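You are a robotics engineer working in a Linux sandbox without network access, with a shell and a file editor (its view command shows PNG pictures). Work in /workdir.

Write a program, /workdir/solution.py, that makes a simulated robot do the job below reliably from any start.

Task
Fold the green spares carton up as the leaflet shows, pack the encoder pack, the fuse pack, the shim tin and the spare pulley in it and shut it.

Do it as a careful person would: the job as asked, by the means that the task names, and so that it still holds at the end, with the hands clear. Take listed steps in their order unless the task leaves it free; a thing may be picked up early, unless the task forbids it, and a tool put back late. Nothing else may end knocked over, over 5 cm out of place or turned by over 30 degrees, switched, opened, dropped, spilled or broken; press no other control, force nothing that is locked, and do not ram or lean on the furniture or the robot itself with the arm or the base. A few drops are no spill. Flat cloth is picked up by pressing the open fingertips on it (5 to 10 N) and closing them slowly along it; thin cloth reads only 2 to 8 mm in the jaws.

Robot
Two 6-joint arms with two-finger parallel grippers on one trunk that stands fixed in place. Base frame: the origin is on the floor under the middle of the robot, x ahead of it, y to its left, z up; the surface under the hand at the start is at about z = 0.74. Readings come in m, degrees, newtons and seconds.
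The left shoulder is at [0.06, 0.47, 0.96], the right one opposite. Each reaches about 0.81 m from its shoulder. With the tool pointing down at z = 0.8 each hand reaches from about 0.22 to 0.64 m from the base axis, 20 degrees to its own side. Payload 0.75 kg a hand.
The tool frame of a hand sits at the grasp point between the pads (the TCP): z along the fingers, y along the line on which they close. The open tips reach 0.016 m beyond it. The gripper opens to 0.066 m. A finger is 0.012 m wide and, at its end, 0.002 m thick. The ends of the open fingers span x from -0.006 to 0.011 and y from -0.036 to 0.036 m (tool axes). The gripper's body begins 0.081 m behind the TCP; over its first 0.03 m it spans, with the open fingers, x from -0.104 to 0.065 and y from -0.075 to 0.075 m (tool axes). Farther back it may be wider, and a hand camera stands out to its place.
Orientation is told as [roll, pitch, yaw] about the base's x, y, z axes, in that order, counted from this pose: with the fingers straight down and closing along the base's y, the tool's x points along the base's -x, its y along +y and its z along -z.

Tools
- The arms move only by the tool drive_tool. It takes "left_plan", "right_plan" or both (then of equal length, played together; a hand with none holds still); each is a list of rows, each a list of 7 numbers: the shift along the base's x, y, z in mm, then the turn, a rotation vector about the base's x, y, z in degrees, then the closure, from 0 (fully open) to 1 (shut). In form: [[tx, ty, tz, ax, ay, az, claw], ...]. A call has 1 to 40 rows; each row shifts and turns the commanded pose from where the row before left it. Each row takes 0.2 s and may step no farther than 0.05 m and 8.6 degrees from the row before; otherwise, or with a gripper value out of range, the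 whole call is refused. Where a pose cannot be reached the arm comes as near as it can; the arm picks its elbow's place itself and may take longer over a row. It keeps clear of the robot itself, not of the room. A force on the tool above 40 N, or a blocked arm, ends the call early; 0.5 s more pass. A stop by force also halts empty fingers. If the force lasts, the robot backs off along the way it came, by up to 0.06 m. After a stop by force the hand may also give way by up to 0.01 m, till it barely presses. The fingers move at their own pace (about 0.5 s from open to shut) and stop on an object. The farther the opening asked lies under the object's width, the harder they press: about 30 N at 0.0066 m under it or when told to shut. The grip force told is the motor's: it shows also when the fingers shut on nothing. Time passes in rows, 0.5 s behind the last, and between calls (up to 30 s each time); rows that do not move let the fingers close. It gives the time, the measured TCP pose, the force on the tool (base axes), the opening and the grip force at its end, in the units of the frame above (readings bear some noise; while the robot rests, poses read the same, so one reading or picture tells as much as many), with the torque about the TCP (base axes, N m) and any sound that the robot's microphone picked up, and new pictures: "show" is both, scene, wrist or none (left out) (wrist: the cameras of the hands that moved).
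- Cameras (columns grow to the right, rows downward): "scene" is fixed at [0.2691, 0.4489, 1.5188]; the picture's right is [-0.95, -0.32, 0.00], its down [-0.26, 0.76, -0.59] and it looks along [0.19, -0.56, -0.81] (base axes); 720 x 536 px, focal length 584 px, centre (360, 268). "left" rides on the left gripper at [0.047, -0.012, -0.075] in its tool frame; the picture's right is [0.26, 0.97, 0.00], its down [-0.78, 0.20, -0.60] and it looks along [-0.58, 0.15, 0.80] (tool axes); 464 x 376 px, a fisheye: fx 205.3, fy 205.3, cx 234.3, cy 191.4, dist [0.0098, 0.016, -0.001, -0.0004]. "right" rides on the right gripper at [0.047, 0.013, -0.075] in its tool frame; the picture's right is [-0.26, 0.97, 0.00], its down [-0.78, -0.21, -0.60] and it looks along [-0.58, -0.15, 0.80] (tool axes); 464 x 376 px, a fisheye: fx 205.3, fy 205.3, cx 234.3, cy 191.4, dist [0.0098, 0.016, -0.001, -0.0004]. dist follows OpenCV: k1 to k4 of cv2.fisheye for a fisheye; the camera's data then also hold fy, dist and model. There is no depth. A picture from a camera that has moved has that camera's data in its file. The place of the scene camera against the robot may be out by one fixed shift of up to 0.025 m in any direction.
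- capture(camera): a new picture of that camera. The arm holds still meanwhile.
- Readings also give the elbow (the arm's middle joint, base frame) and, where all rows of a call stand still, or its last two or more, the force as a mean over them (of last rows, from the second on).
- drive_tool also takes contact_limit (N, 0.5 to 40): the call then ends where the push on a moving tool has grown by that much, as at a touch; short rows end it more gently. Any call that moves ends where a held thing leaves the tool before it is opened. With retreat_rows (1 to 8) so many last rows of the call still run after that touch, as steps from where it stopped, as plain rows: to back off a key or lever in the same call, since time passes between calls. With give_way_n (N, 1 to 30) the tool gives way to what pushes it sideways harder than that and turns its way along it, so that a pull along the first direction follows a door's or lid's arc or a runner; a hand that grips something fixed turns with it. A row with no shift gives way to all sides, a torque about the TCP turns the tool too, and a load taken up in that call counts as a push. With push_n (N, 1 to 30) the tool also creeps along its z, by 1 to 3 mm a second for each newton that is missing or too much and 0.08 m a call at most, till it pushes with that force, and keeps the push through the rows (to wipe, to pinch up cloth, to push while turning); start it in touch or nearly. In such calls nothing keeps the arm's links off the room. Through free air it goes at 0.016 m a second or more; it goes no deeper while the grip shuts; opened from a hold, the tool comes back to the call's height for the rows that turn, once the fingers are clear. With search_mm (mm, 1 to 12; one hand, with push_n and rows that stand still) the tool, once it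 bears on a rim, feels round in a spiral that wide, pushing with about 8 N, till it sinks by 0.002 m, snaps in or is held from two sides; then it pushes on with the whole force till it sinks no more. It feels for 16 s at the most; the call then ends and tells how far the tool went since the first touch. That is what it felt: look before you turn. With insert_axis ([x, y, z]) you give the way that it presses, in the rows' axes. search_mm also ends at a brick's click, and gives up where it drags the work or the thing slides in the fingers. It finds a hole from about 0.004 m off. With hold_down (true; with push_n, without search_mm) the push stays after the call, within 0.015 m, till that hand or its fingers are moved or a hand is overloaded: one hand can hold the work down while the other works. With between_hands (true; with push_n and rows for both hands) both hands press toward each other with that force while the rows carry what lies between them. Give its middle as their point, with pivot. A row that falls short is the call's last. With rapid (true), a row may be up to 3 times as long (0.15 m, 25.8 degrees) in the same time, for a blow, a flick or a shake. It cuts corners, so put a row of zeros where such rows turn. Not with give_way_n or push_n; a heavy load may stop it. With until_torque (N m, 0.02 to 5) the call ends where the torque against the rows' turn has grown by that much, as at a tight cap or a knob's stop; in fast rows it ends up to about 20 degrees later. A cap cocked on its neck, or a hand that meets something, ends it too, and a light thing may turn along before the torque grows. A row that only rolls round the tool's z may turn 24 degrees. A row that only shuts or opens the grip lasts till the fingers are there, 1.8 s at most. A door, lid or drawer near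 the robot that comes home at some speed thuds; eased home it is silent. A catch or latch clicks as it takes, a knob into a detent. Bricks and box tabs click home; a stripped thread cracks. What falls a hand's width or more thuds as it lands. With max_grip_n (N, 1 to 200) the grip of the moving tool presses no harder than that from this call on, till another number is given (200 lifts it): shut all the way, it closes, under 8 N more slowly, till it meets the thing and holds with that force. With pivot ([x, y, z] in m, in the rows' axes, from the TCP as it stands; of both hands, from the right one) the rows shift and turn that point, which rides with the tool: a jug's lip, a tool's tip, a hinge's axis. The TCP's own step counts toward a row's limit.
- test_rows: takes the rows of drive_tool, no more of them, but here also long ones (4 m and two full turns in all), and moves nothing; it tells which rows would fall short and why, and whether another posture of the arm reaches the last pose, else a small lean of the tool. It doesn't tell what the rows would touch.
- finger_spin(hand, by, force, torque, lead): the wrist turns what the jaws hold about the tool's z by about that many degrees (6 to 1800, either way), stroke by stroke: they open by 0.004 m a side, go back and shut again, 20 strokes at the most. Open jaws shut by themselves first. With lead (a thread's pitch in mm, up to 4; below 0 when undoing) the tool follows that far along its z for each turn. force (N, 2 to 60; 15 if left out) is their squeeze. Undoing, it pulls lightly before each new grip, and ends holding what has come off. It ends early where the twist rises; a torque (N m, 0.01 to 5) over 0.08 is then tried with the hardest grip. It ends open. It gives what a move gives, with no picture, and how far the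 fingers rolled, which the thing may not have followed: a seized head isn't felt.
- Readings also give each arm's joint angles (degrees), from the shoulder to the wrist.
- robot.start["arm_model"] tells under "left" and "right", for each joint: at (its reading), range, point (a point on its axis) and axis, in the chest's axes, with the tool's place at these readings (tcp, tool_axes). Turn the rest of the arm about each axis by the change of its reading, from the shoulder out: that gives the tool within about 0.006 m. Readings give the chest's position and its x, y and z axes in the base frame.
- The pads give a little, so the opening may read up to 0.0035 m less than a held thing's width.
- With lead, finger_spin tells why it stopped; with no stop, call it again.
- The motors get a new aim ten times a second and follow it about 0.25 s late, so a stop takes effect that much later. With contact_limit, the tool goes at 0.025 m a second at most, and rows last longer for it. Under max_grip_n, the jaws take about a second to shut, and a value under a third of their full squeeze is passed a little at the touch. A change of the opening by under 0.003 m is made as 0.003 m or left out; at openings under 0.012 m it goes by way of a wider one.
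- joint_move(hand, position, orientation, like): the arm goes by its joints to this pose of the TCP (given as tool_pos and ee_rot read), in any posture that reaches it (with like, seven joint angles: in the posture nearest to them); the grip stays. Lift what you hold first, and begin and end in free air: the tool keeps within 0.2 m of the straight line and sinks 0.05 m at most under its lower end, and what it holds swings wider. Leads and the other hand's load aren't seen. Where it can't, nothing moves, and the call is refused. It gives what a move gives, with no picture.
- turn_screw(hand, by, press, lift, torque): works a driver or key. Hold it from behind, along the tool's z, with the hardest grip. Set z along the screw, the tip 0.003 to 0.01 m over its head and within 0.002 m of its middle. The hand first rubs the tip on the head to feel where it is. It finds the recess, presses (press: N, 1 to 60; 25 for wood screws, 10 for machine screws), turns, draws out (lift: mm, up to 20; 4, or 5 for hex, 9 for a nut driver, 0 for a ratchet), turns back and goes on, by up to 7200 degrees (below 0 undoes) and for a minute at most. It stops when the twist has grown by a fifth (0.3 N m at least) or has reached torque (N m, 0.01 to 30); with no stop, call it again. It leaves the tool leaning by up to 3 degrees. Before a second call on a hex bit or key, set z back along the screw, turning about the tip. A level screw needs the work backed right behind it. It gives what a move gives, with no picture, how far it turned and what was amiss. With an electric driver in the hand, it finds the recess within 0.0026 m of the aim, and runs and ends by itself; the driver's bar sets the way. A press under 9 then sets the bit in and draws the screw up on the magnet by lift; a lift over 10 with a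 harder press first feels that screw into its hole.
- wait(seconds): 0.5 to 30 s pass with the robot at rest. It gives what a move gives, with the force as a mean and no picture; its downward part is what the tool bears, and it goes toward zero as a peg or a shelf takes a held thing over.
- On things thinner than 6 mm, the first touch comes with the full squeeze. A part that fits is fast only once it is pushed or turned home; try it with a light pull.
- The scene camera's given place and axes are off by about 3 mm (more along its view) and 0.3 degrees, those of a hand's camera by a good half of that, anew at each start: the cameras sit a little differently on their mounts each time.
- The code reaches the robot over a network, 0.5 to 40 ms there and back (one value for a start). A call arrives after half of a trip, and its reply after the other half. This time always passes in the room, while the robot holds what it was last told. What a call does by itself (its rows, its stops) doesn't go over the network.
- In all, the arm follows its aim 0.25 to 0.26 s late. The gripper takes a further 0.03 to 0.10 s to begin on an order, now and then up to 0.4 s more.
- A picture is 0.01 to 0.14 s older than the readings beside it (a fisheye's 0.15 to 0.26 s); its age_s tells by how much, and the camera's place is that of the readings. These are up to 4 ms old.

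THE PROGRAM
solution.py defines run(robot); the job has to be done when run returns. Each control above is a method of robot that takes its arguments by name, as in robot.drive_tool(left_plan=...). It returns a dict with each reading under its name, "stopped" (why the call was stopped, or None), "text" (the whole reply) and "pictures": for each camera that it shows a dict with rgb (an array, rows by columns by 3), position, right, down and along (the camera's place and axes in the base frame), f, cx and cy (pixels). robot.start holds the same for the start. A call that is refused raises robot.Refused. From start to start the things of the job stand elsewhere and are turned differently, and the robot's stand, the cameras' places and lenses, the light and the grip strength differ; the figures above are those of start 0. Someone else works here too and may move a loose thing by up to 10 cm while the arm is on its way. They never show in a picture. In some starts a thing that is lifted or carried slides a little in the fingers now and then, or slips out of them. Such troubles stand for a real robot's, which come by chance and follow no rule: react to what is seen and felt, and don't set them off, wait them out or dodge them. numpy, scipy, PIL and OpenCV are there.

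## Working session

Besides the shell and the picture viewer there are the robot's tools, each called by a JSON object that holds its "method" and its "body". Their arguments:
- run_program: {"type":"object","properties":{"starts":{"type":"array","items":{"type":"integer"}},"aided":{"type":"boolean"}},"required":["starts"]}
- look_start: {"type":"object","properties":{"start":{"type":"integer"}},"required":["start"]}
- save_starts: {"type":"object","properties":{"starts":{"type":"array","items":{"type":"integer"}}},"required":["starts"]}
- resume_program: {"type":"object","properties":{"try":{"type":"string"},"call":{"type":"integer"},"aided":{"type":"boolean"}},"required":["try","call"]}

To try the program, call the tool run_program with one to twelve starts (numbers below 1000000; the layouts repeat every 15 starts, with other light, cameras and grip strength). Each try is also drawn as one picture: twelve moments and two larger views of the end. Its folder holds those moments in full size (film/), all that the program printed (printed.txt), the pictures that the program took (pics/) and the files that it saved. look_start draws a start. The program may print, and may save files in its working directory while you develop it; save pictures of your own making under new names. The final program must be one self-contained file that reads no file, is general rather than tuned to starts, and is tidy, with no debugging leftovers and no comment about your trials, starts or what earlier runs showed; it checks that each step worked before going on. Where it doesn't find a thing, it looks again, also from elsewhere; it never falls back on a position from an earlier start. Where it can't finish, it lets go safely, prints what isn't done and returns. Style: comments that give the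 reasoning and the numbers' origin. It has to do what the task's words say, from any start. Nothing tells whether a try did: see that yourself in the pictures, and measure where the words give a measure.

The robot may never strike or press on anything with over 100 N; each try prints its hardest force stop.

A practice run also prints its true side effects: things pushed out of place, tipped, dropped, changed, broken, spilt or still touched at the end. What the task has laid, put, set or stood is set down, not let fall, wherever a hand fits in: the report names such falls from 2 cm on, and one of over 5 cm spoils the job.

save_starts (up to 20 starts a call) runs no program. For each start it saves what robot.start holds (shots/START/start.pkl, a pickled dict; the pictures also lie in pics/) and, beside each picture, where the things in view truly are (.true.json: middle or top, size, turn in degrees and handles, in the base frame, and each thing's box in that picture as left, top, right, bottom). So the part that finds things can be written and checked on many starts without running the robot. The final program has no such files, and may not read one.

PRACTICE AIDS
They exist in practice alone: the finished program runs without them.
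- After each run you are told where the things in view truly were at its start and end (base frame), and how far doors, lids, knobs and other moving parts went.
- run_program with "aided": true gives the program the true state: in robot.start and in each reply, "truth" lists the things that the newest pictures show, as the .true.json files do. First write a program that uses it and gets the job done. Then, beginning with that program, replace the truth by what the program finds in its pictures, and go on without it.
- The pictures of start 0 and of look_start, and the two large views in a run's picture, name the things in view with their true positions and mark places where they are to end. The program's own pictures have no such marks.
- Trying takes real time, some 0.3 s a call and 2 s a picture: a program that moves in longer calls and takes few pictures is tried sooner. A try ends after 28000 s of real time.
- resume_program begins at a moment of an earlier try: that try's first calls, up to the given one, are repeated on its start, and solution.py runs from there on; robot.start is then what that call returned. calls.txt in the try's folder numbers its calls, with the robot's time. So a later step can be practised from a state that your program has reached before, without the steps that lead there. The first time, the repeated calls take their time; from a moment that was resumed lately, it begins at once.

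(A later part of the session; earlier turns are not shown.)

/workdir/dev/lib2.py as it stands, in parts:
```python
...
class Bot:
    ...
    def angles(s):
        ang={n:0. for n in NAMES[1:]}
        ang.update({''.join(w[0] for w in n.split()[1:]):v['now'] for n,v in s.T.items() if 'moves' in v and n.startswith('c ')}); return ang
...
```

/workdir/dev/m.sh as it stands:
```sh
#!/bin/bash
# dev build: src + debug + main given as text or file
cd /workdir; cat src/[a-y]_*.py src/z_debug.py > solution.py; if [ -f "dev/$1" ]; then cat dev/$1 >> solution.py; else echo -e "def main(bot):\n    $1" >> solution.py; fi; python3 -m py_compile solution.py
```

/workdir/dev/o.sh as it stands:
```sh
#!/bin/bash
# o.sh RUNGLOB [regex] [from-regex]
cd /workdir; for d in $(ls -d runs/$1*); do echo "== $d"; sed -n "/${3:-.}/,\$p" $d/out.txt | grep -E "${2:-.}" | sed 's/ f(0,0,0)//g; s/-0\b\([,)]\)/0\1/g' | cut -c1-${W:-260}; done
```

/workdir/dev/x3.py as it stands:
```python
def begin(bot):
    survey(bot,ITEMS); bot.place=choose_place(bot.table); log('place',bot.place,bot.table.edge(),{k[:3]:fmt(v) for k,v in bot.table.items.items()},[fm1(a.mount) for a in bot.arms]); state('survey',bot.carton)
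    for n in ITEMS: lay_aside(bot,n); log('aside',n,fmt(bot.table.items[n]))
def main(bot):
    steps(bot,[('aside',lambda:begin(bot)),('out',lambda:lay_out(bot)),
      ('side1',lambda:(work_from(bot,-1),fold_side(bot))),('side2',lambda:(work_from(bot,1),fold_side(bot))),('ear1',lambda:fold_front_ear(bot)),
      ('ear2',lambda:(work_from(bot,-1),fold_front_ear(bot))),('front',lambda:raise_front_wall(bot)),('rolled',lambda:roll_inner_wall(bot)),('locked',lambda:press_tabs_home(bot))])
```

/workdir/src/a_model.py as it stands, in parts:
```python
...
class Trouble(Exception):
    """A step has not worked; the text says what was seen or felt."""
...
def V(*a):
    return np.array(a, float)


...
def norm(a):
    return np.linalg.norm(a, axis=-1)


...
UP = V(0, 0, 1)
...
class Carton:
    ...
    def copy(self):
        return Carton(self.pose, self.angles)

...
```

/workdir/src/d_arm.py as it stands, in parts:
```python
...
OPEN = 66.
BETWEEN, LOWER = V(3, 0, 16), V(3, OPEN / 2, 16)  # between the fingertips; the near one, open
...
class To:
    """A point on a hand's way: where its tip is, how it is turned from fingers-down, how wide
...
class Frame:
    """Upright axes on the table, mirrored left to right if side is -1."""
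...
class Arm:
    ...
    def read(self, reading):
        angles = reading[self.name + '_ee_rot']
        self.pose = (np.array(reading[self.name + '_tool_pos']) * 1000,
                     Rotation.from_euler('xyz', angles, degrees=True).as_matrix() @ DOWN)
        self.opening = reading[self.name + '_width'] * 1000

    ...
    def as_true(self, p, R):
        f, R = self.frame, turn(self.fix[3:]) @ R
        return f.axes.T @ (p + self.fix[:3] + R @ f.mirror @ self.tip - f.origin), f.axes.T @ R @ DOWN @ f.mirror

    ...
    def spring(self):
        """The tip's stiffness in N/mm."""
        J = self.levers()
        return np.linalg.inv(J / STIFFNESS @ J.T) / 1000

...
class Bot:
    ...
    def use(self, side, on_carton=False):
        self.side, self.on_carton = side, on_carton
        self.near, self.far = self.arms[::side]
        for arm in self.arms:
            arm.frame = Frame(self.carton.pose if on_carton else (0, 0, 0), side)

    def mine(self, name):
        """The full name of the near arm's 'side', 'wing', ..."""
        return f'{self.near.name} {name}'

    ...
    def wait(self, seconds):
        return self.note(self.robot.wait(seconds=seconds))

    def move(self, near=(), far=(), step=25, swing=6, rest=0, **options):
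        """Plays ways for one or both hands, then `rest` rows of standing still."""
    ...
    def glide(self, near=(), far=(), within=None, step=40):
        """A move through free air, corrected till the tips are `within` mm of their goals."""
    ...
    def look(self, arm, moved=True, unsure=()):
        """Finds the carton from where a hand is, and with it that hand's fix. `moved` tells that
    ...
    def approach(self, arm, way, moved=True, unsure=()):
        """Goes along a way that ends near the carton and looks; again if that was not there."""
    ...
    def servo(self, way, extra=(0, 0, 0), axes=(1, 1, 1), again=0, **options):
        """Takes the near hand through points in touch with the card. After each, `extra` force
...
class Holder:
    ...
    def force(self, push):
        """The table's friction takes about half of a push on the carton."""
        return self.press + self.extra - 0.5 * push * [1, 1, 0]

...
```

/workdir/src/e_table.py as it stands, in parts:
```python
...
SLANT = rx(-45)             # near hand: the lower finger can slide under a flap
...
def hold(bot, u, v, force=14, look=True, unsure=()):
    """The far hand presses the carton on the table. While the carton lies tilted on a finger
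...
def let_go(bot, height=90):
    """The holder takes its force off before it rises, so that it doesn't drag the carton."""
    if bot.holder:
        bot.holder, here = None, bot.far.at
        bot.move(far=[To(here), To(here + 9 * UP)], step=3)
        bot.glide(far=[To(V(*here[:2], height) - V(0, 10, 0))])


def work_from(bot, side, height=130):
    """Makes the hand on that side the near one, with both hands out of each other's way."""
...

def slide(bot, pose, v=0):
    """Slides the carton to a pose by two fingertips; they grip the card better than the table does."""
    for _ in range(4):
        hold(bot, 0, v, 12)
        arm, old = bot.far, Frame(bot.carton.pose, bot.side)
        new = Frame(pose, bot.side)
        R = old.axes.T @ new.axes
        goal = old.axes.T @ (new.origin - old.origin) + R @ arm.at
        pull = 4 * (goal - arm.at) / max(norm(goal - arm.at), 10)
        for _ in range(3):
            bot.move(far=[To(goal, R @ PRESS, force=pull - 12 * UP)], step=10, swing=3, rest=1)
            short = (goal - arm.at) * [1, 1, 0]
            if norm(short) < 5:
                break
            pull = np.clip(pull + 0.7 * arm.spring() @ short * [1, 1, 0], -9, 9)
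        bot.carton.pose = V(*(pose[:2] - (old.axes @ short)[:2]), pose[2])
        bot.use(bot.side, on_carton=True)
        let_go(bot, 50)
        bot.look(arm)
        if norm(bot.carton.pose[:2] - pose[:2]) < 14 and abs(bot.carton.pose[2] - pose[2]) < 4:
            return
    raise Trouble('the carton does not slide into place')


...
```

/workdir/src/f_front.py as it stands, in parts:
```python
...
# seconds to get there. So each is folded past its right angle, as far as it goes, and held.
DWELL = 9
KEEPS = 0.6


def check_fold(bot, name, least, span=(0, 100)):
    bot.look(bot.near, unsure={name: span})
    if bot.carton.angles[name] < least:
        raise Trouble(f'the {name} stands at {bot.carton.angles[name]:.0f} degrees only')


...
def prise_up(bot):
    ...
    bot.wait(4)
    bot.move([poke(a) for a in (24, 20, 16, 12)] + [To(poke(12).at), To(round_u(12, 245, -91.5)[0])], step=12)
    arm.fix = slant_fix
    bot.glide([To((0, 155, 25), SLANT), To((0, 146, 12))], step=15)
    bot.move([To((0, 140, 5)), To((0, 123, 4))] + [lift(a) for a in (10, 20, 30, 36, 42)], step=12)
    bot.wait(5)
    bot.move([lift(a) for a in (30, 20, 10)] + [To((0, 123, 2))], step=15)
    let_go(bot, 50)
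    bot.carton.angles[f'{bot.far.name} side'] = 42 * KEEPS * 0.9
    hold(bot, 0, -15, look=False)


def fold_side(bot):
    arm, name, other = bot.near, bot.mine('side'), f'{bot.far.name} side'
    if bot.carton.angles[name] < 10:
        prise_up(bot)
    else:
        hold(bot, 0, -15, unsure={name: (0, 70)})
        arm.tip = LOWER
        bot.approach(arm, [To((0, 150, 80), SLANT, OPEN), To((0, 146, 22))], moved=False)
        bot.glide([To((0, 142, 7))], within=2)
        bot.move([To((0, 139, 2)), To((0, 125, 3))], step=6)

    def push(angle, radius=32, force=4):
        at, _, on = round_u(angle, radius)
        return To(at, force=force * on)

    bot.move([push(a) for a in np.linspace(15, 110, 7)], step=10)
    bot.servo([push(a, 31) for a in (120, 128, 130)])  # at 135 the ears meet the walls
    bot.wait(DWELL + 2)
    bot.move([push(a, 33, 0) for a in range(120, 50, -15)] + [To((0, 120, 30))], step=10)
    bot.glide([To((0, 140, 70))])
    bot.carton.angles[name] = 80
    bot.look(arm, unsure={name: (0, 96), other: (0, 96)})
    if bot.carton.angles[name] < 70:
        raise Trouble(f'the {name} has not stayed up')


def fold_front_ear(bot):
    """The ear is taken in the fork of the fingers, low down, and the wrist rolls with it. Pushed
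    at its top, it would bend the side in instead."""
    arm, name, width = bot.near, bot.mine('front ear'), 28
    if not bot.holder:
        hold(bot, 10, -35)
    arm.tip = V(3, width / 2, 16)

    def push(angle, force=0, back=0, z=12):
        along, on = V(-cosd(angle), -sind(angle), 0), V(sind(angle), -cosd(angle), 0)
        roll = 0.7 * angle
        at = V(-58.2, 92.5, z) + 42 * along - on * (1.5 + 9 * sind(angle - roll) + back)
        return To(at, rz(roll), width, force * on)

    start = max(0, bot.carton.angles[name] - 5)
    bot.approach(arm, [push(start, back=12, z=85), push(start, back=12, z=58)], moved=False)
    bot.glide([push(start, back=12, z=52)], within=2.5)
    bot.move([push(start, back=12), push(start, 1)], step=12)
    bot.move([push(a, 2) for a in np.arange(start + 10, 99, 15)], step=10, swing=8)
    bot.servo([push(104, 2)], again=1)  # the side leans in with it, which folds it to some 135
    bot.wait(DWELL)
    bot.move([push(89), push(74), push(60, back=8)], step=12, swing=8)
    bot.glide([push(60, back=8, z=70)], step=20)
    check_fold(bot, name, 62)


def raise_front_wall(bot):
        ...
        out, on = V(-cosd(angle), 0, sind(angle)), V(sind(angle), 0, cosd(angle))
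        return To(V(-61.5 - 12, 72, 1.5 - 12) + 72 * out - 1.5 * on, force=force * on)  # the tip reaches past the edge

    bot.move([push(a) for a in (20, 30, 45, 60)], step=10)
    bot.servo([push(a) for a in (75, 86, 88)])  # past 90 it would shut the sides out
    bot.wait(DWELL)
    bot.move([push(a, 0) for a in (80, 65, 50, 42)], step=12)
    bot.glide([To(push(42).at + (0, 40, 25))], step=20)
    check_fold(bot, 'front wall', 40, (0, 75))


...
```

View /tmp/m.png

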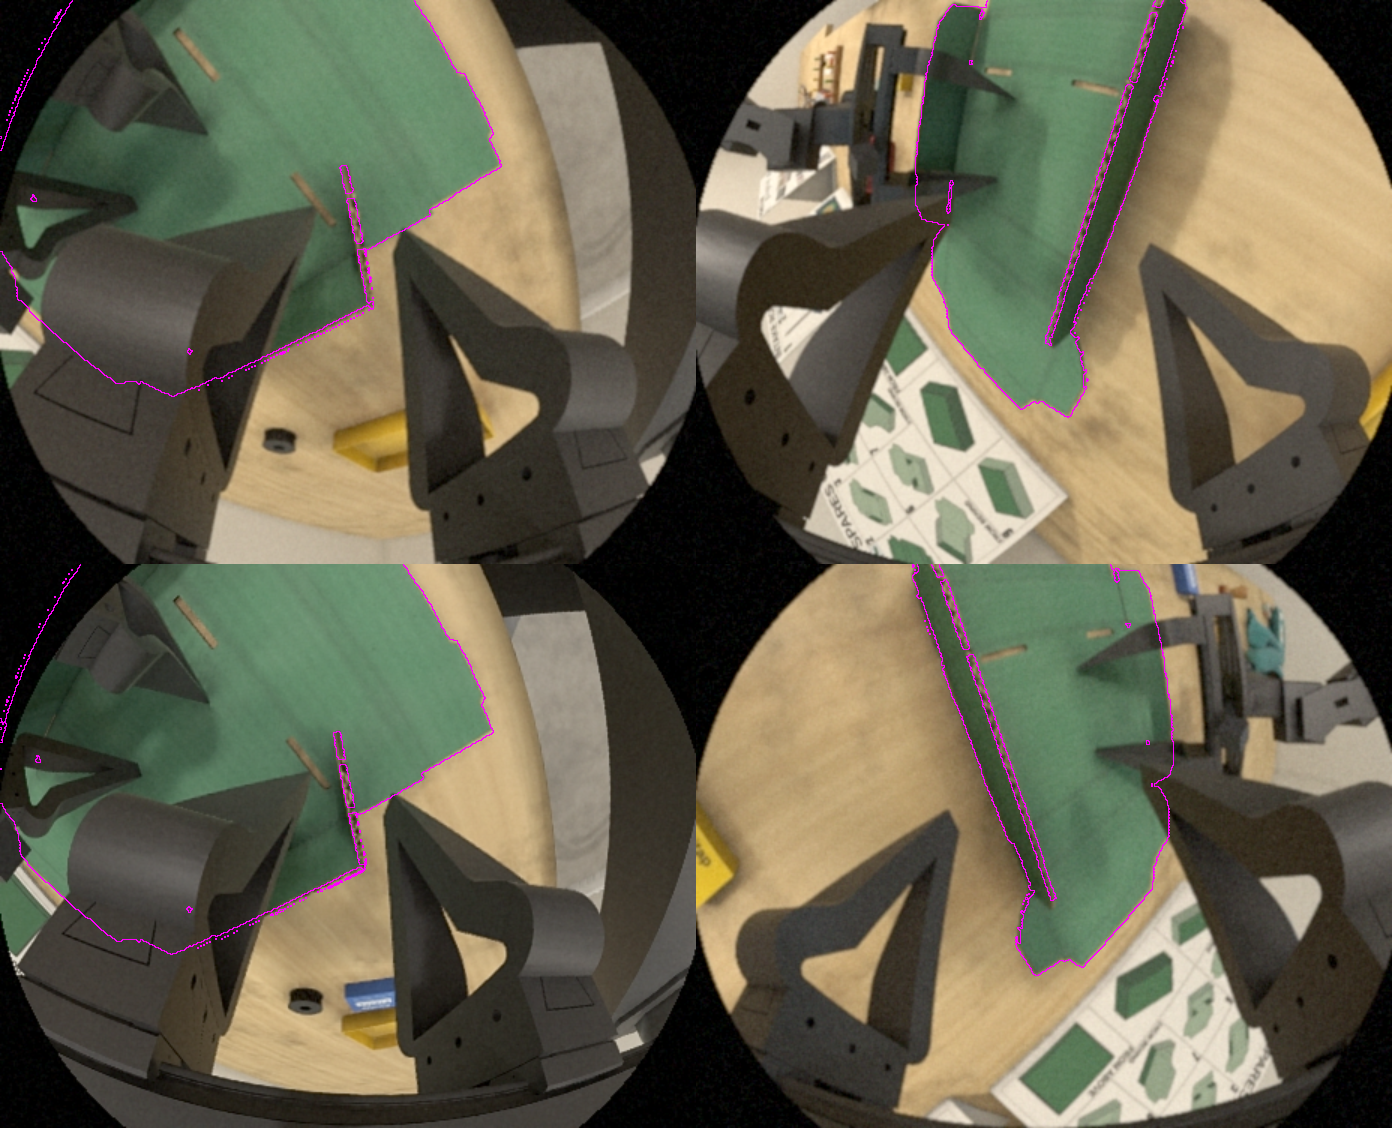

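```bash
cd /workdir; python3 - <<'E'
s=open('src/e_table.py').read()
a=s.index('def slide(')
s=s[:a]+'''def slide(bot, pose):
    """Slides the flat blank to a pose; fingertips grip the card better than the table does. It
    takes both hands, for it pivots under one."""
    for side in (1, -1):
        bot.use(side, on_carton=True)
        hold(bot, 0, -85, 9)
    arms, old, new = (bot.near, bot.far), bot.near.frame, Frame(pose, bot.side)
    R = old.axes.T @ new.axes
    ends = [To(old.axes.T @ (new.origin - old.origin) + R @ arm.at, R @ arm.as_true(*arm.goal)[1]) for arm in arms]
    for arm, end in zip(arms, ends):
        end.force = 3 * (end.at - arm.at) / max(norm(end.at - arm.at), 10) - 9 * UP
    for _ in range(3):
        bot.move(*([end] for end in ends), step=10, swing=3, rest=1)
        short = [(end.at - arm.at) * [1, 1, 0] for arm, end in zip(arms, ends)]
        if norm(short).max() < 4:
            break
        for arm, end, gap in zip(arms, ends, short):
            end.force[:2] = np.clip(end.force + 0.7 * arm.spring() @ gap, -8, 8)[:2]
    bot.carton.pose, bot.holder = pose.copy(), None
    bot.use(bot.side, on_carton=True)
    bot.move(*([To(arm.at), To(arm.at + 12 * UP)] for arm in arms), step=4)
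    bot.glide(*([To(arm.at + 60 * UP)] for arm in arms))
    bot.look(bot.far)


def lay_out(bot):
    pose = V(*bot.place[:2], 0)
    for _ in range(4):
        if norm(bot.carton.pose[:2] - pose[:2]) < 12 and abs(bot.carton.pose[2]) < 3:
            return
        work_from(bot, 1)
        slide(bot, pose)
    raise Trouble('the blank does not slide into place')
'''
open('src/e_table.py','w').write(s)
s=open('src/f_front.py').read()
s=s.replace("""    bot.carton.angles[f'{bot.far.name} side'] = 42 * KEEPS * 0.9
""","""    bot.carton.angles[f'{bot.far.name} side'] = 16
""")
s=s.replace("""    arm, name, other = bot.near, bot.mine('side'), f'{bot.far.name} side'
""","""    arm, name = bot.near, bot.mine('side')
""")
s=s.replace("""        hold(bot, 0, -15, unsure={name: (0, 70)})
        arm.tip = LOWER
        bot.approach(arm, [To((0, 150, 80), SLANT, OPEN), To((0, 146, 22))], moved=False)""","""        hold(bot, 0, -15)
        arm.tip = LOWER
        bot.approach(arm, [To((0, 150, 80), SLANT, OPEN), To((0, 146, 22))], unsure={name: (0, 70)})""")
s=s.replace("""    bot.carton.angles[name] = 80
    bot.look(arm, unsure={name: (0, 96), other: (0, 96)})
    if bot.carton.angles[name] < 70:
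        raise Trouble(f'the {name} has not stayed up')
""","""    check_fold(bot, name, 80, 70)
""")
s=s.replace("""def check_fold(bot, name, least, span=(0, 100)):
    bot.look(bot.near, unsure={name: span})
""","""def check_fold(bot, name, expected, least):
    bot.carton.angles[name] = expected
    bot.look(bot.near, unsure={name: (0, expected + 20)})
""")
s=s.replace("""    if not bot.holder:
        hold(bot, 10, -35)
    arm.tip = V(3, width / 2, 16)""","""    let_go(bot, 45)
    hold(bot, 22, -40)
    arm.tip = V(3, width / 2, 16)""")
s=s.replace("""    bot.move([push(a, 2) for a in np.arange(start + 10, 99, 15)], step=10, swing=8)
    bot.servo([push(104, 2)], again=1)  # the side leans in with it, which folds it to some 135
    bot.wait(DWELL)
    bot.move([push(89), push(74), push(60, back=8)], step=12, swing=8)""","""    bot.move([push(a, 1.5) for a in np.arange(start + 10, 120, 15)], step=10, swing=8)
    bot.servo([push(128, 1.5)], again=1)
    bot.wait(DWELL)
    bot.move([push(a) for a in (115, 100, 85, 70)] + [push(60, back=8)], step=12, swing=8)""")
s=s.replace("check_fold(bot, name, 62)","check_fold(bot, name, 80, 68)")
s=s.replace("check_fold(bot, 'front wall', 40, (0, 75))","check_fold(bot, 'front wall', 52, 40)")
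s=s.replace("DWELL = 9\nKEEPS = 0.6\n","DWELL = 9\n")
open('src/f_front.py','w').write(s)
E
dev/m.sh x3.py
```

```text
(no output)
```

{"method": "run_program", "body": {"starts": [4,13,12,6], "aided": true}}

```text
start 4: the program ran to its end; ended at 64 s after 40 calls; force stops 0; side effects: none; picture: runs/044_start4/film.png
truly, at the start (base frame, m): green spares carton middle [0.369, 0.091, 0.741], turned -120.0 degrees; encoder pack middle [0.635, 0.189, 0.749], turned -83.0 degrees; green spares carton inside top [0.37, 0.091, 0.743], turned -120.0 degrees; fuse pack middle [0.323, -0.188, 0.749], turned 45.0 degrees; shim tin middle [0.294, -0.06, 0.749], turned 4.0 degrees; spare pulley middle [0.293, 0.294, 0.748], turned -43.0 degrees; green spares carton right back ear middle [0.383, -0.048, 0.741], turned to 0.0 degrees (shut 90.0, open 0.0); green spares carton left side middle [0.426, 0.189, 0.741], turned to 0.0 degrees (shut 90.0, open 0.0); green spares carton left front ear middle [0.352, 0.232, 0.741], turned to -0.0 degrees (shut 90.0, open 0.0); green spares carton right side middle [0.312, -0.006, 0.741], turned to 0.0 degrees (shut 90.0, open 0.0); green spares carton right lid wing middle [0.459, -0.08, 0.741], turned to 0.0 degrees (shut 90.0, open 0.0); green spares carton left back ear middle [0.497, 0.147, 0.741], turned to 0.0 degrees (shut 90.0, open 0.0); green spares carton back wall middle [0.441, 0.05, 0.741], turned to -0.0 degrees (shut 90.0, open 0.0); green spares carton right front ear middle [0.238, 0.037, 0.741], turned to -0.0 degrees (shut 90.0, open 0.0); yellow tray middle [0.405, 0.42, 0.752], turned -180.0 degrees; green spares carton front wall middle [0.297, 0.133, 0.741], turned to -0.0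 degrees (shut 90.0, open 0.0)
truly, at the end (base frame, m): green spares carton middle [0.369, 0.091, 0.741], turned -120.0 degrees; encoder pack middle [0.603, 0.27, 0.749], turned -83.0 degrees; green spares carton inside top [0.37, 0.091, 0.743], turned -120.0 degrees; fuse pack middle [0.324, -0.229, 0.749], turned 0.0 degrees; spare pulley middle [0.293, 0.294, 0.748], turned -43.0 degrees; green spares carton right side middle [0.312, -0.006, 0.741], turned to 0.0 degrees (shut 90.0, open 0.0); green spares carton left side middle [0.426, 0.189, 0.741], turned to 0.0 degrees (shut 90.0, open 0.0); green spares carton right back ear middle [0.383, -0.048, 0.741], turned to 0.0 degrees (shut 90.0, open 0.0); green spares carton left back ear middle [0.497, 0.147, 0.741], turned to 0.0 degrees (shut 90.0, open 0.0); green spares carton right front ear middle [0.238, 0.037, 0.741], turned to -0.0 degrees (shut 90.0, open 0.0); green spares carton left front ear middle [0.352, 0.232, 0.741], turned to -0.0 degrees (shut 90.0, open 0.0); green spares carton right lid wing middle [0.459, -0.08, 0.741], turned to 0.0 degrees (shut 90.0, open 0.0); green spares carton left lid wing middle [0.562, 0.098, 0.741], turned to 0.0 degrees (shut 90.0, open 0.0); green spares carton back wall middle [0.441, 0.05, 0.741], turned to -0.0 degrees (shut 90.0, open 0.0); green spares carton front wall middle [0.297, 0.133, 0.741], turned to -0.0 degrees (shut 90.0, open 0.0); green spares carton wall top middle [0.275, 0.146, 0.741], turned to -0.0 degrees (shut 90.0, open 0.0)
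truly, parts that move: green spares carton right back ear turns from 90 (shut) to 0 (open) degrees: 0 at the start, 0 to 0 on the way, 0 at the end; green spares carton left side turns from 90 (shut) to 0 (open) degrees: 0 at the start, 0 to 0 on the way, 0 at the end; green spares carton left front ear turns from 90 (shut) to 0 (open) degrees: -0 at the start, -0 to -0 on the way, -0 at the end; green spares carton right side turns from 90 (shut) to 0 (open) degrees: 0 at the start, 0 to 0 on the way, 0 at the end; green spares carton right lid wing turns from 90 (shut) to 0 (open) degrees: 0 at the start, 0 to 0 on the way, 0 at the end; green spares carton left back ear turns from 90 (shut) to 0 (open) degrees: 0 at the start, 0 to 0 on the way, 0 at the end; green spares carton back wall turns from 90 (shut) to 0 (open) degrees: -0 at the start, -0 to -0 on the way, -0 at the end; green spares carton right front ear turns from 90 (shut) to 0 (open) degrees: -0 at the start, -0 to -0 on the way, -0 at the end

start 13: the program ran to its end; ended at 366 s after 210 calls; force stops 1, the hardest at 46 N; side effects: kit box is still touched; kit box left side is still touched; kit box inner is still touched; picture: runs/044_start13/film.png
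truly, at the start (base frame, m): green spares carton middle [0.401, -0.005, 0.741], turned -90.0 degrees; encoder pack middle [0.282, 0.165, 0.749], turned -58.0 degrees; green spares carton inside top [0.403, -0.005, 0.743], turned -90.0 degrees; fuse pack middle [0.343, -0.231, 0.749], turned -85.0 degrees; shim tin middle [0.512, -0.162, 0.749], turned 178.0 degrees; spare pulley middle [0.508, 0.212, 0.748], turned -80.0 degrees; green spares carton left front ear middle [0.315, 0.108, 0.741], turned to -0.0 degrees (shut 90.0, open 0.0); green spares carton left side middle [0.4, 0.109, 0.741], turned to 0.0 degrees (shut 90.0, open 0.0); green spares carton front wall middle [0.318, -0.005, 0.741], turned to -0.0 degrees (shut 90.0, open 0.0); green spares carton wall top middle [0.293, -0.005, 0.741], turned to -0.0 degrees (shut 90.0, open 0.0); green spares carton inner wall middle [0.269, -0.005, 0.741], turned to 0.0 degrees (shut 90.0, open 0.0); green spares carton left back ear middle [0.483, 0.109, 0.741], turned to 0.0 degrees (shut 90.0, open 0.0); green spares carton right front ear middle [0.316, -0.118, 0.741], turned to -0.0 degrees (shut 90.0, open 0.0); green spares carton right side middle [0.402, -0.118, 0.741], turned to 0.0 degrees (shut 90.0, open 0.0); yellow tray middle [0.405, 0.32, 0.752], turned -180.0 degrees; green spares carton back wall middle [0.484, -0.004, 0.741], turned to -0.0 degrees (shut 90.0, open 0.0)
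truly, at the end (base frame, m): green spares carton middle [0.414, 0.009, 0.741], turned -83.0 degrees; encoder pack middle [0.265, 0.252, 0.749], turned -1.0 degrees; green spares carton inside top [0.415, 0.009, 0.743], turned -83.0 degrees; fuse pack middle [0.348, -0.248, 0.749], turned 0.0 degrees; spare pulley middle [0.542, 0.252, 0.748], turned -81.0 degrees; green spares carton right front ear middle [0.363, -0.063, 0.764], turned to 90.0 degrees (shut 90.0, open 0.0); green spares carton left side middle [0.403, 0.099, 0.763], turned to 92.1 degrees (shut 90.0, open 0.0); green spares carton left back ear middle [0.485, 0.109, 0.763], turned to -0.9 degrees (shut 90.0, open 0.0); green spares carton right side middle [0.424, -0.083, 0.763], turned to 87.0 degrees (shut 90.0, open 0.0); green spares carton wall top middle [0.354, 0.002, 0.788], turned to 12.4 degrees (shut 90.0, open 0.0); green spares carton inner wall middle [0.361, 0.003, 0.811], turned to 5.6 degrees (shut 90.0, open 0.0); green spares carton left front ear middle [0.349, 0.066, 0.762], turned to 90.0 degrees (shut 90.0, open 0.0); green spares carton front wall middle [0.353, 0.002, 0.763], turned to 90.6 degrees (shut 90.0, open 0.0); green spares carton back wall middle [0.496, 0.019, 0.741], turned to 0.0 degrees (shut 90.0, open 0.0); green spares carton left lid wing middle [0.565, 0.13, 0.742], turned to 1.4 degrees (shut 90.0, open 0.0); green spares carton lid middle [0.574, 0.028, 0.742], turned to -0.0 degrees (shut 90.0, open 0.0)
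truly, parts that move: green spares carton left front ear turns from 90 (shut) to 0 (open) degrees: -0 at the start, -5.1 to 130.8 on the way, 90 at the end; green spares carton left side turns from 90 (shut) to 0 (open) degrees: 0 at the start, 0 to 136.8 on the way, 92.1 at the end; green spares carton front wall turns from 90 (shut) to 0 (open) degrees: -0 at the start, -0 to 90.6 on the way, 90.6 at the end; green spares carton wall top turns from 90 (shut) to 0 (open) degrees: -0 at the start, -0 to 13.8 on the way, 12.4 at the end; green spares carton inner wall turns from 90 (shut) to 0 (open) degrees: 0 at the start, 0 to 10.3 on the way, 5.6 at the end; green spares carton left back ear turns from 90 (shut) to 0 (open) degrees: 0 at the start, -5 to 0.1 on the way, -0.9 at the end; green spares carton right front ear turns from 90 (shut) to 0 (open) degrees: -0 at the start, -0.3 to 133.1 on the way, 90 at the end; green spares carton right side turns from 90 (shut) to 0 (open) degrees: 0 at the start, 0 to 128.3 on the way, 87 at the end

start 12: the program ran to its end; ended at 167 s after 96 calls; force stops 0; side effects: kit box is still touched; picture: runs/044_start12/film.png
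truly, at the start (base frame, m): green spares carton middle [0.402, 0.104, 0.741], turned -69.0 degrees; encoder pack middle [0.38, 0.312, 0.749], turned -115.0 degrees; green spares carton inside top [0.404, 0.105, 0.743], turned -69.0 degrees; fuse pack middle [0.536, -0.042, 0.749], turned -166.0 degrees; shim tin middle [0.34, -0.104, 0.749], turned 12.0 degrees; spare pulley middle [0.304, 0.338, 0.748], turned -174.0 degrees; green spares carton right front ear middle [0.363, -0.032, 0.741], turned to -0.0 degrees (shut 90.0, open 0.0); green spares carton inner wall middle [0.279, 0.057, 0.741], turned to -0.0 degrees (shut 90.0, open 0.0); green spares carton wall top middle [0.302, 0.066, 0.741], turned to -0.0 degrees (shut 90.0, open 0.0); green spares carton front wall middle [0.325, 0.074, 0.741], turned to -0.0 degrees (shut 90.0, open 0.0); green spares carton right side middle [0.443, -0.001, 0.741], turned to 0.0 degrees (shut 90.0, open 0.0); green spares carton left front ear middle [0.282, 0.179, 0.741], turned to -0.0 degrees (shut 90.0, open 0.0); green spares carton left side middle [0.362, 0.21, 0.741], turned to 0.0 degrees (shut 90.0, open 0.0); green spares carton left back ear middle [0.439, 0.239, 0.741], turned to 0.0 degrees (shut 90.0, open 0.0); green spares carton right back ear middle [0.52, 0.029, 0.741], turned to 0.0 degrees (shut 90.0, open 0.0); green spares carton back wall middle [0.48, 0.134, 0.741], turned to -0.0 degrees (shut 90.0, open 0.0)
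truly, at the end (base frame, m): green spares carton middle [0.409, 0.039, 0.741], turned -87.0 degrees; encoder pack middle [0.38, 0.312, 0.749], turned -115.0 degrees; green spares carton inside top [0.411, 0.039, 0.743], turned -87.0 degrees; fuse pack middle [0.445, -0.221, 0.749], turned 178.0 degrees; shim tin middle [0.339, -0.223, 0.749], turned 12.0 degrees; spare pulley middle [0.304, 0.338, 0.748], turned -174.0 degrees; green spares carton back wall middle [0.492, 0.043, 0.741], turned to 0.0 degrees (shut 90.0, open 0.0); green spares carton front wall middle [0.326, 0.035, 0.742], turned to 0.8 degrees (shut 90.0, open 0.0); green spares carton right side middle [0.414, -0.06, 0.762], turned to 70.6 degrees (shut 90.0, open 0.0); green spares carton left side middle [0.403, 0.151, 0.747], turned to 15.0 degrees (shut 90.0, open 0.0); green spares carton wall top middle [0.301, 0.034, 0.742], turned to -0.0 degrees (shut 90.0, open 0.0); green spares carton right back ear middle [0.496, -0.056, 0.762], turned to 0.1 degrees (shut 90.0, open 0.0); green spares carton left back ear middle [0.486, 0.155, 0.747], turned to 0.1 degrees (shut 90.0, open 0.0); green spares carton right front ear middle [0.328, -0.064, 0.762], turned to 0.0 degrees (shut 90.0, open 0.0); green spares carton left front ear middle [0.318, 0.147, 0.747], turned to 0.1 degrees (shut 90.0, open 0.0); green spares carton inner wall middle [0.276, 0.033, 0.743], turned to -0.0 degrees (shut 90.0, open 0.0)
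truly, parts that move: green spares carton right front ear turns from 90 (shut) to 0 (open) degrees: -0 at the start, -0 to -0 on the way, 0 at the end; green spares carton inner wall turns from 90 (shut) to 0 (open) degrees: -0 at the start, -0 to -0 on the way, -0 at the end; green spares carton wall top turns from 90 (shut) to 0 (open) degrees: -0 at the start, -0 to -0 on the way, -0 at the end; green spares carton front wall turns from 90 (shut) to 0 (open) degrees: -0 at the start, -0 to 1.1 on the way, 0.8 at the end; green spares carton right side turns from 90 (shut) to 0 (open) degrees: 0 at the start, 0 to 120.5 on the way, 70.6 at the end; green spares carton left front ear turns from 90 (shut) to 0 (open) degrees: -0 at the start, -0 to 0.1 on the way, 0.1 at the end; green spares carton left side turns from 90 (shut) to 0 (open) degrees: 0 at the start, 0 to 39.6 on the way, 15 at the end; green spares carton left back ear turns from 90 (shut) to 0 (open) degrees: 0 at the start, 0 to 0.1 on the way, 0.1 at the end

start 6: the program ran to its end; ended at 350 s after 202 calls; force stops 0; side effects: kit box is still touched; kit box inner is still touched; kit box right front ear is still touched; kit box left side is still touched; picture: runs/044_start6/film.png
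truly, at the start (base frame, m): green spares carton middle [0.389, 0.121, 0.741], turned -88.0 degrees; encoder pack middle [0.413, 0.32, 0.749], turned -14.0 degrees; green spares carton inside top [0.391, 0.121, 0.743], turned -88.0 degrees; fuse pack middle [0.472, -0.077, 0.749], turned 106.0 degrees; shim tin middle [0.308, -0.143, 0.749], turned 119.0 degrees; spare pulley middle [0.489, 0.302, 0.748], turned 88.0 degrees; green spares carton right front ear middle [0.307, 0.005, 0.741], turned to -0.0 degrees (shut 90.0, open 0.0); green spares carton right side middle [0.392, 0.008, 0.741], turned to 0.0 degrees (shut 90.0, open 0.0); green spares carton wall top middle [0.281, 0.117, 0.741], turned to -0.0 degrees (shut 90.0, open 0.0); green spares carton inner wall middle [0.256, 0.117, 0.741], turned to 0.0 degrees (shut 90.0, open 0.0); green spares carton front wall middle [0.306, 0.118, 0.741], turned to -0.0 degrees (shut 90.0, open 0.0); green spares carton right back ear middle [0.475, 0.01, 0.741], turned to 0.0 degrees (shut 90.0, open 0.0); green spares carton left front ear middle [0.3, 0.231, 0.741], turned to -0.0 degrees (shut 90.0, open 0.0); green spares carton left side middle [0.386, 0.234, 0.741], turned to 0.0 degrees (shut 90.0, open 0.0); green spares carton back wall middle [0.472, 0.123, 0.741], turned to -0.0 degrees (shut 90.0, open 0.0); scrap tray middle [0.505, -0.22, 0.754], turned -90.0 degrees
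truly, at the end (base frame, m): green spares carton middle [0.4, 0.077, 0.741], turned -106.0 degrees; encoder pack middle [0.413, 0.32, 0.749], turned -14.0 degrees; green spares carton inside top [0.402, 0.076, 0.743], turned -106.0 degrees; fuse pack middle [0.385, -0.217, 0.749], turned -178.0 degrees; shim tin middle [0.282, -0.219, 0.749], turned 118.0 degrees; spare pulley middle [0.489, 0.302, 0.748], turned 88.0 degrees; green spares carton left side middle [0.425, 0.164, 0.763], turned to 92.1 degrees (shut 90.0, open 0.0); green spares carton right front ear middle [0.324, 0.027, 0.767], turned to 86.9 degrees (shut 90.0, open 0.0); green spares carton right side middle [0.374, -0.015, 0.763], turned to 79.9 degrees (shut 90.0, open 0.0); green spares carton left back ear middle [0.504, 0.142, 0.763], turned to -1.0 degrees (shut 90.0, open 0.0); green spares carton left front ear middle [0.361, 0.154, 0.762], turned to 89.3 degrees (shut 90.0, open 0.0); green spares carton back wall middle [0.48, 0.054, 0.741], turned to -0.0 degrees (shut 90.0, open 0.0); green spares carton inner wall middle [0.343, 0.093, 0.791], turned to 3.8 degrees (shut 90.0, open 0.0); green spares carton front wall middle [0.33, 0.097, 0.76], turned to 58.1 degrees (shut 90.0, open 0.0); green spares carton wall top middle [0.322, 0.099, 0.78], turned to 90.8 degrees (shut 90.0, open 0.0); green spares carton right back ear middle [0.454, -0.037, 0.763], turned to 0.1 degrees (shut 90.0, open 0.0)
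truly, parts that move: green spares carton right front ear turns from 90 (shut) to 0 (open) degrees: -0 at the start, -0.7 to 132 on the way, 86.9 at the end; green spares carton right side turns from 90 (shut) to 0 (open) degrees: 0 at the start, 0 to 130.3 on the way, 79.9 at the end; green spares carton wall top turns from 90 (shut) to 0 (open) degrees: -0 at the start, -0 to 98.2 on the way, 90.8 at the end; green spares carton inner wall turns from 90 (shut) to 0 (open) degrees: 0 at the start, 0 to 13.3 on the way, 3.8 at the end; green spares carton front wall turns from 90 (shut) to 0 (open) degrees: -0 at the start, -0 to 93.7 on the way, 58.1 at the end; green spares carton right back ear turns from 90 (shut) to 0 (open) degrees: 0 at the start, 0 to 0.1 on the way, 0.1 at the end; green spares carton left front ear turns from 90 (shut) to 0 (open) degrees: -0 at the start, -4 to 132.8 on the way, 89.3 at the end; green spares carton left side turns from 90 (shut) to 0 (open) degrees: 0 at the start, 0 to 136.3 on the way, 92.1 at the end
```

```bash
cd /workdir; dev/o.sh 044_start4 | tail -5; dev/o.sh 044_start12 . 'MARK aside' | grep -vE 'press_down|let_go|work_from' | cut -c1-200 | tail -32 | grep -v prise_up; dev/o.sh 044_start13 . 'MARK ear2' | grep -vE 'let_go|work_from'
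```

```text
MARK aside call 39 t 60.7
[64] work_from:1179 L(0,151,131) e(0.1,1.0,1.2) F(-9,-3,1) w66/0 R(-3,-152,128) e(-2.6,-2.1,-1.7) F(1,-6,2) w66/0 
[64] hold:1157 R(-3,-152,128) e(-2.6,-2.1,-1.7) F(1,-6,2) w66/0 
FAIL the right arm cannot reach 792
END t=64 calls=40 pics=5 real=62 cpu=3 from 14:48:56
[84] slide:1195 R(-23,92,8) e(-12.1,-4.1,-0.4) f(-3,2,-9) F(6,-7,4) w66/0 L(5,-83,6) e(3.4,-4.8,0.1) f(1,3,-9) F(-7,-7,12) w66/0 
[86] slide:1195 R(-20,93,8) e(-9.2,-2.9,0.2) f(4,-3,-9) F(-4,1,2) w66/0 L(6,-81,6) e(4.7,-3.2,0.1) f(2,5,-9) F(-5,-7,11) w66/0 
[87] slide:1195 R(-8,97,12) e(3.1,1.0,3.9) f(8,-7,-9) F(-5,4,2) w66/0 L(5,-80,6) e(4.0,-1.6,0.4) f(1,6,-9) F(-2,-8,11) w66/0 
[89] slide:1203 R(5,88,23) e(-0.4,-0.3,-0.7) F(6,-6,-7) w66/0 L(2,-90,16) e(0.6,-1.1,-1.9) F(6,5,-7) w66/0 
[90] slide:1204 R(5,89,83) e(0.5,1.1,0.0) F(2,-1,-5) w66/0 L(2,-91,74) e(0.2,-1.6,-1.9) F(1,1,-6) w66/0 
   >> #11 slide:1205 l m0.84 fix(2.7,1.2,2.6,-1.6,-2.2,-2.8) true (411,28,2) est (4.8,1.4,0.8)  
MARK out call 60 t 91.1
[99] hold:1157 L(-2,-104,35) e(-1.6,-0.1,-0.1) F(-5,-4,3) w66/0 
   >> #12 hold:1157 l m0.88 fix(3.0,0.8,2.8,-0.8,-2.2,-2.3) true (411,28,2) est (6.3,2.4,1.4)  
[143] hold:1161 L(-1,-15,36) e(-0.7,-0.2,1.3) F(-4,-6,3) w66/0 
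[150] fold_side:1290 R(3,82,30) e(3.1,1.4,-1.9) f(0,-4,-1) F(-7,9,5) w66/0 
[150] fold_side:1291 R(3,80,25) e(3.2,4.1,-3.7) f(0,-3,-2) F(-6,11,4) w66/0 L(-1,-20,5) e(-0.5,-3.9,0.0) f(0,2,-14) F(5,2,11) w66/0 
[151] fold_side:1291 R(3,75,24) e(2.9,2.7,-1.7) f(-2,-2,0) F(-6,10,6) w66/0 L(-1,-20,5) e(-0.5,-4.4,0.0) f(1,2,-14) F(-2,-4,11) w66/0 
[152] fold_side:1291 R(3,73,24) e(2.9,1.8,-1.0) f(-3,-2,1) F(-6,10,5) w66/0 L(-1,-20,5) e(-0.6,-4.4,-0.1) f(3,4,-14) F(1,-2,9) w66/0 
[165] fold_side:1293 R(0,121,29) e(0.0,1.4,-0.6) F(7,-6,-6) w66/0 
[167] fold_side:1294 R(1,143,69) e(1.3,2.6,-0.9) F(9,-4,-4) w66/0 
   >> #15 fold_side:1295 r m0.83 fix(10.1,-2.9,1.0,0.3,0.5,4.2) true (409,39,3) est (8.7,-2.8,1.5)  ls=15 rs=71 fw=1 llw=6~0
FAIL the right side stands at 69 degrees only 1228
END t=167 calls=96 pics=16 real=186 cpu=5 from 14:48:55
== runs/044_start13
MARK ear2 call 162 t 293.0
[300] raise_front_wall:1339 L(-36,-104,63) e(-1.3,0.1,0.7) F(0,0,4) w33/0 
   >> #24 raise_front_wall:1339 l m0.83 fix(-3.3,-2.4,-2.2,1.0,-0.9,-1.4) true (394,4,-2) est (-4.6,-4.0,-0.5)  ls=78 rs=71 lfe=74 rfe=74 lbe=-1 llw=1
[303] raise_front_wall:1340 R(-140,102,24) e(0.0,2.1,-2.4) F(-2,4,5) w66/0 !!NEAR {'r-platform': 4}
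   >> #25 raise_front_wall:1340 r m0.91 fix(-4.5,2.5,5.4,2.2,2.3,0.1) true (394,4,-2) est (-4.4,-5.2,0.1)  ls=78 rs=71 lfe=74 rfe=74 lbe=-1 llw=1
[304] raise_front_wall:1341 R(-140,98,11) e(-0.4,-0.0,-1.3) F(0,-1,3) w66/0 L(-35,-104,52) e(-0.0,-1.4,-0.3) F(-5,-5,2) w33/0 
[307] raise_front_wall:1342 L(-34,-96,25) e(0.8,0.7,-0.2) F(-5,-6,2) w2/18 
[308] raise_front_wall:1343 L(-30,-97,52) e(0.1,-0.4,-0.4) F(0,1,-5) w2/18 
[310] raise_front_wall:1344 R(-140,73,4) e(0.2,1.3,-0.1) F(-2,4,3) w66/0 
[312] raise_front_wall:1345 L(-34,-96,28) e(0.7,-0.0,0.7) F(1,1,3) w33/0 
[313] raise_front_wall:1346 L(-34,-107,80) e(1.2,1.0,0.6) F(7,7,-4) w33/0 
[317] hold:1161 L(58,-25,37) e(-2.0,0.3,1.7) F(-8,-7,3) w66/0 
[318] press_down:1138 L(60,-26,12) e(0.1,-0.6,0.1) F(-6,-5,4) w66/0 
[319] press_down:1139 L(61,-25,6) e(1.5,0.1,2.9) f(0,0,-6) F(-4,-4,13) w66/0 
[320] press_down:1142 L(61,-25,6) e(-0.1,-0.2,-0.3) f(0,0,-15) F(-2,1,12) w66/0 
   >> #26 raise_front_wall:1348 r m0.85 fix(-3.6,-3.6,5.5,2.1,2.2,0.2) true (396,2,-1) est (-3.2,-11.7,-0.2)  ls=78 rs=71 lfe=74 rfe=74 lbe=-1 fw=10 wt=3 iw=2 llw=1
[322] raise_front_wall:1354 R(-109,72,53) e(2.1,-0.0,1.8) f(3,0,2) F(-3,0,-5) w66/0 
[323] raise_front_wall:1355 R(-89,73,61) e(4.3,0.7,2.7) f(3,0,1) F(-5,0,-4) w66/0 L(58,-33,6) e(-0.1,-0.7,-0.2) f(-2,0,-15) F(5,4,11) w66/0 
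[324] raise_front_wall:1355 R(-76,74,61) e(3.6,1.6,0.0) f(3,-1,-2) F(-7,5,5) w66/0 L(58,-33,6) e(-0.1,-0.7,-0.2) f(-1,1,-15) F(2,2,10) w66/0 
[325] raise_front_wall:1355 R(-76,73,61) e(1.9,1.5,-0.3) f(3,-1,-2) F(-7,7,4) w66/0 L(58,-34,6) e(-0.2,-0.9,-0.1) f(-1,1,-15) F(-2,-2,10) w66/0 
[336] raise_front_wall:1357 R(-127,73,35) e(0.6,1.5,-2.0) F(1,0,4) w66/0 
[338] raise_front_wall:1358 R(-128,112,62) e(0.2,0.1,0.1) F(4,-5,-5) w66/0 
   >> #27 raise_front_wall:1359 r m0.77 fix(-2.8,-4.5,1.5,1.1,2.0,-0.4) true (396,3,-1) est (-2.4,-15.2,-1.1)  ls=75 rs=70 lfe=77~73 rfe=78~74 lbe=-1 fw=49 wt=1 iw=1 llw=1
MARK front call 188 t 338.9
[346] hold_side_up:1380 L(23,-75,61) e(0.6,1.2,4.8) F(3,3,3) w66/0 
   >> #28 hold_side_up:1380 l m0.89 fix(-2.5,-5.1,-2.0,1.4,-1.2,-0.9) true (396,3,-1) est (-4.3,-6.2,-1.5)  ls=75 rs=70 lfe=77 rfe=78~74 lbe=-1 fw=49 wt=1 iw=1 llw=1
[347] hold_side_up:1381 L(22,-77,51) e(0.3,-1.1,-0.7) F(16,14,-2) w66/0 
[348] press_down:1138 L(23,-76,18) e(0.8,-0.0,2.2) F(1,-1,3) w66/0 
[350] press_down:1139 L(22,-76,8) e(0.3,-0.4,0.6) f(0,0,-6) F(-11,-12,11) w66/0 
[351] press_down:1142 L(22,-76,8) e(0.1,0.0,-0.0) f(0,0,-15) F(9,9,14) w66/0 
[352] hold_side_up:1384 L(22,-73,8) e(-0.1,-4.8,0.0) f(0,1,-15) F(-12,-14,21) w50/0 
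[354] roll_inner_wall:1426 R(-135,112,64) e(-0.1,1.1,-1.1) F(-2,4,3) w66/0 
   >> #29 roll_inner_wall:1426 r m0.70 fix(-5.8,-1.8,1.8,1.2,2.7,0.2) true (396,4,-1) est (-3.9,-7.5,-1.3)  ls=88~74 rs=70 lfe=85~74 rfe=78~74 lbe=-1 fw=48 wt=1 iw=1 llw=1
[355] roll_inner_wall:1427 R(-135,81,34) e(-0.1,0.3,-1.4) F(-3,3,4) w66/0 
[357] roll_inner_wall:1428 R(-71,78,62) e(3.9,-3.1,4.8) f(3,0,0) F(-6,1,4) w66/0 
[358] roll_inner_wall:1429 R(-68,78,62) e(-1.7,-3.2,4.5) f(4,0,0) F(-11,6,9) w66/0 L(22,-73,8) e(0.4,-4.4,-0.0) f(-2,1,-15) F(1,-3,20) w50/0 
[358] roll_inner_wall:1429 R(-68,78,62) e(-2.9,-3.1,4.4) f(6,-1,-4) F(-15,7,14) w66/0 L(22,-73,8) e(0.4,-4.4,-0.0) f(-3,1,-15) F(0,-9,19) w50/0 
[360] roll_inner_wall:1429 R(-63,76,62) e(-9.9,-5.5,5.1) f(8,-3,-8) F(-21,13,24) w65/0 L(23,-73,8) e(1.3,-4.7,0.1) f(-5,2,-15) F(8,-3,20) w50/0 
[361] roll_inner_wall:1429 R(-38,85,50) e(8.1,4.7,-4.8) f(12,-6,-12) F(-13,6,7) w63/1 L(23,-70,8) e(0.9,-1.5,0.3) f(-7,3,-15) F(4,-9,18) w51/0 
[362] roll_inner_wall:1430 R(-35,88,48) e(7.8,12.6,-6.0) f(8,-2,-7) F(-17,16,14) w56/1 L(23,-71,8) e(1.4,-2.3,0.3) f(-7,-1,-15) F(14,5,18) w51/0 
[363] roll_inner_wall:1430 R(-31,85,47) e(4.7,9.1,-3.6) f(1,-2,0) F(-9,16,7) w52/2 L(25,-74,8) e(3.2,-5.7,0.3) f(-5,-2,-15) F(-4,-8,19) w52/0 
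[364] roll_inner_wall:1430 R(-33,80,45) e(-2.3,4.3,-1.3) f(-3,-2,4) F(-3,14,1) w48/3 L(27,-77,8) e(5.1,-8.6,0.1) f(-3,-3,-15) F(-4,-9,20) w52/1 
[365] roll_inner_wall:1430 R(-38,74,45) e(-8.4,-1.8,3.8) f(-4,-2,3) F(-2,11,2) w42/3 L(29,-81,8) e(6.9,-12.0,0.2) f(-4,-3,-15) F(-4,-9,22) w51/0 
[366] roll_inner_wall:1430 R(-39,71,47) e(0.0,0.0,0.0) F(-1,0,2) w39/0 L(31,-82,8) e(0.0,0.0,0.0) F(13,10,2) w51/0 STOP stopped in row 3 (right hand): the force on the tool passed its limit at 46 
FAIL stopped in row 3 (right hand): the force on the tool passed its limit at 46 N (the readings are from after the stop); the commanded pose is now the measured one 842
END t=366 calls=210 pics=30 real=406 cpu=9 from 14:48:55
```

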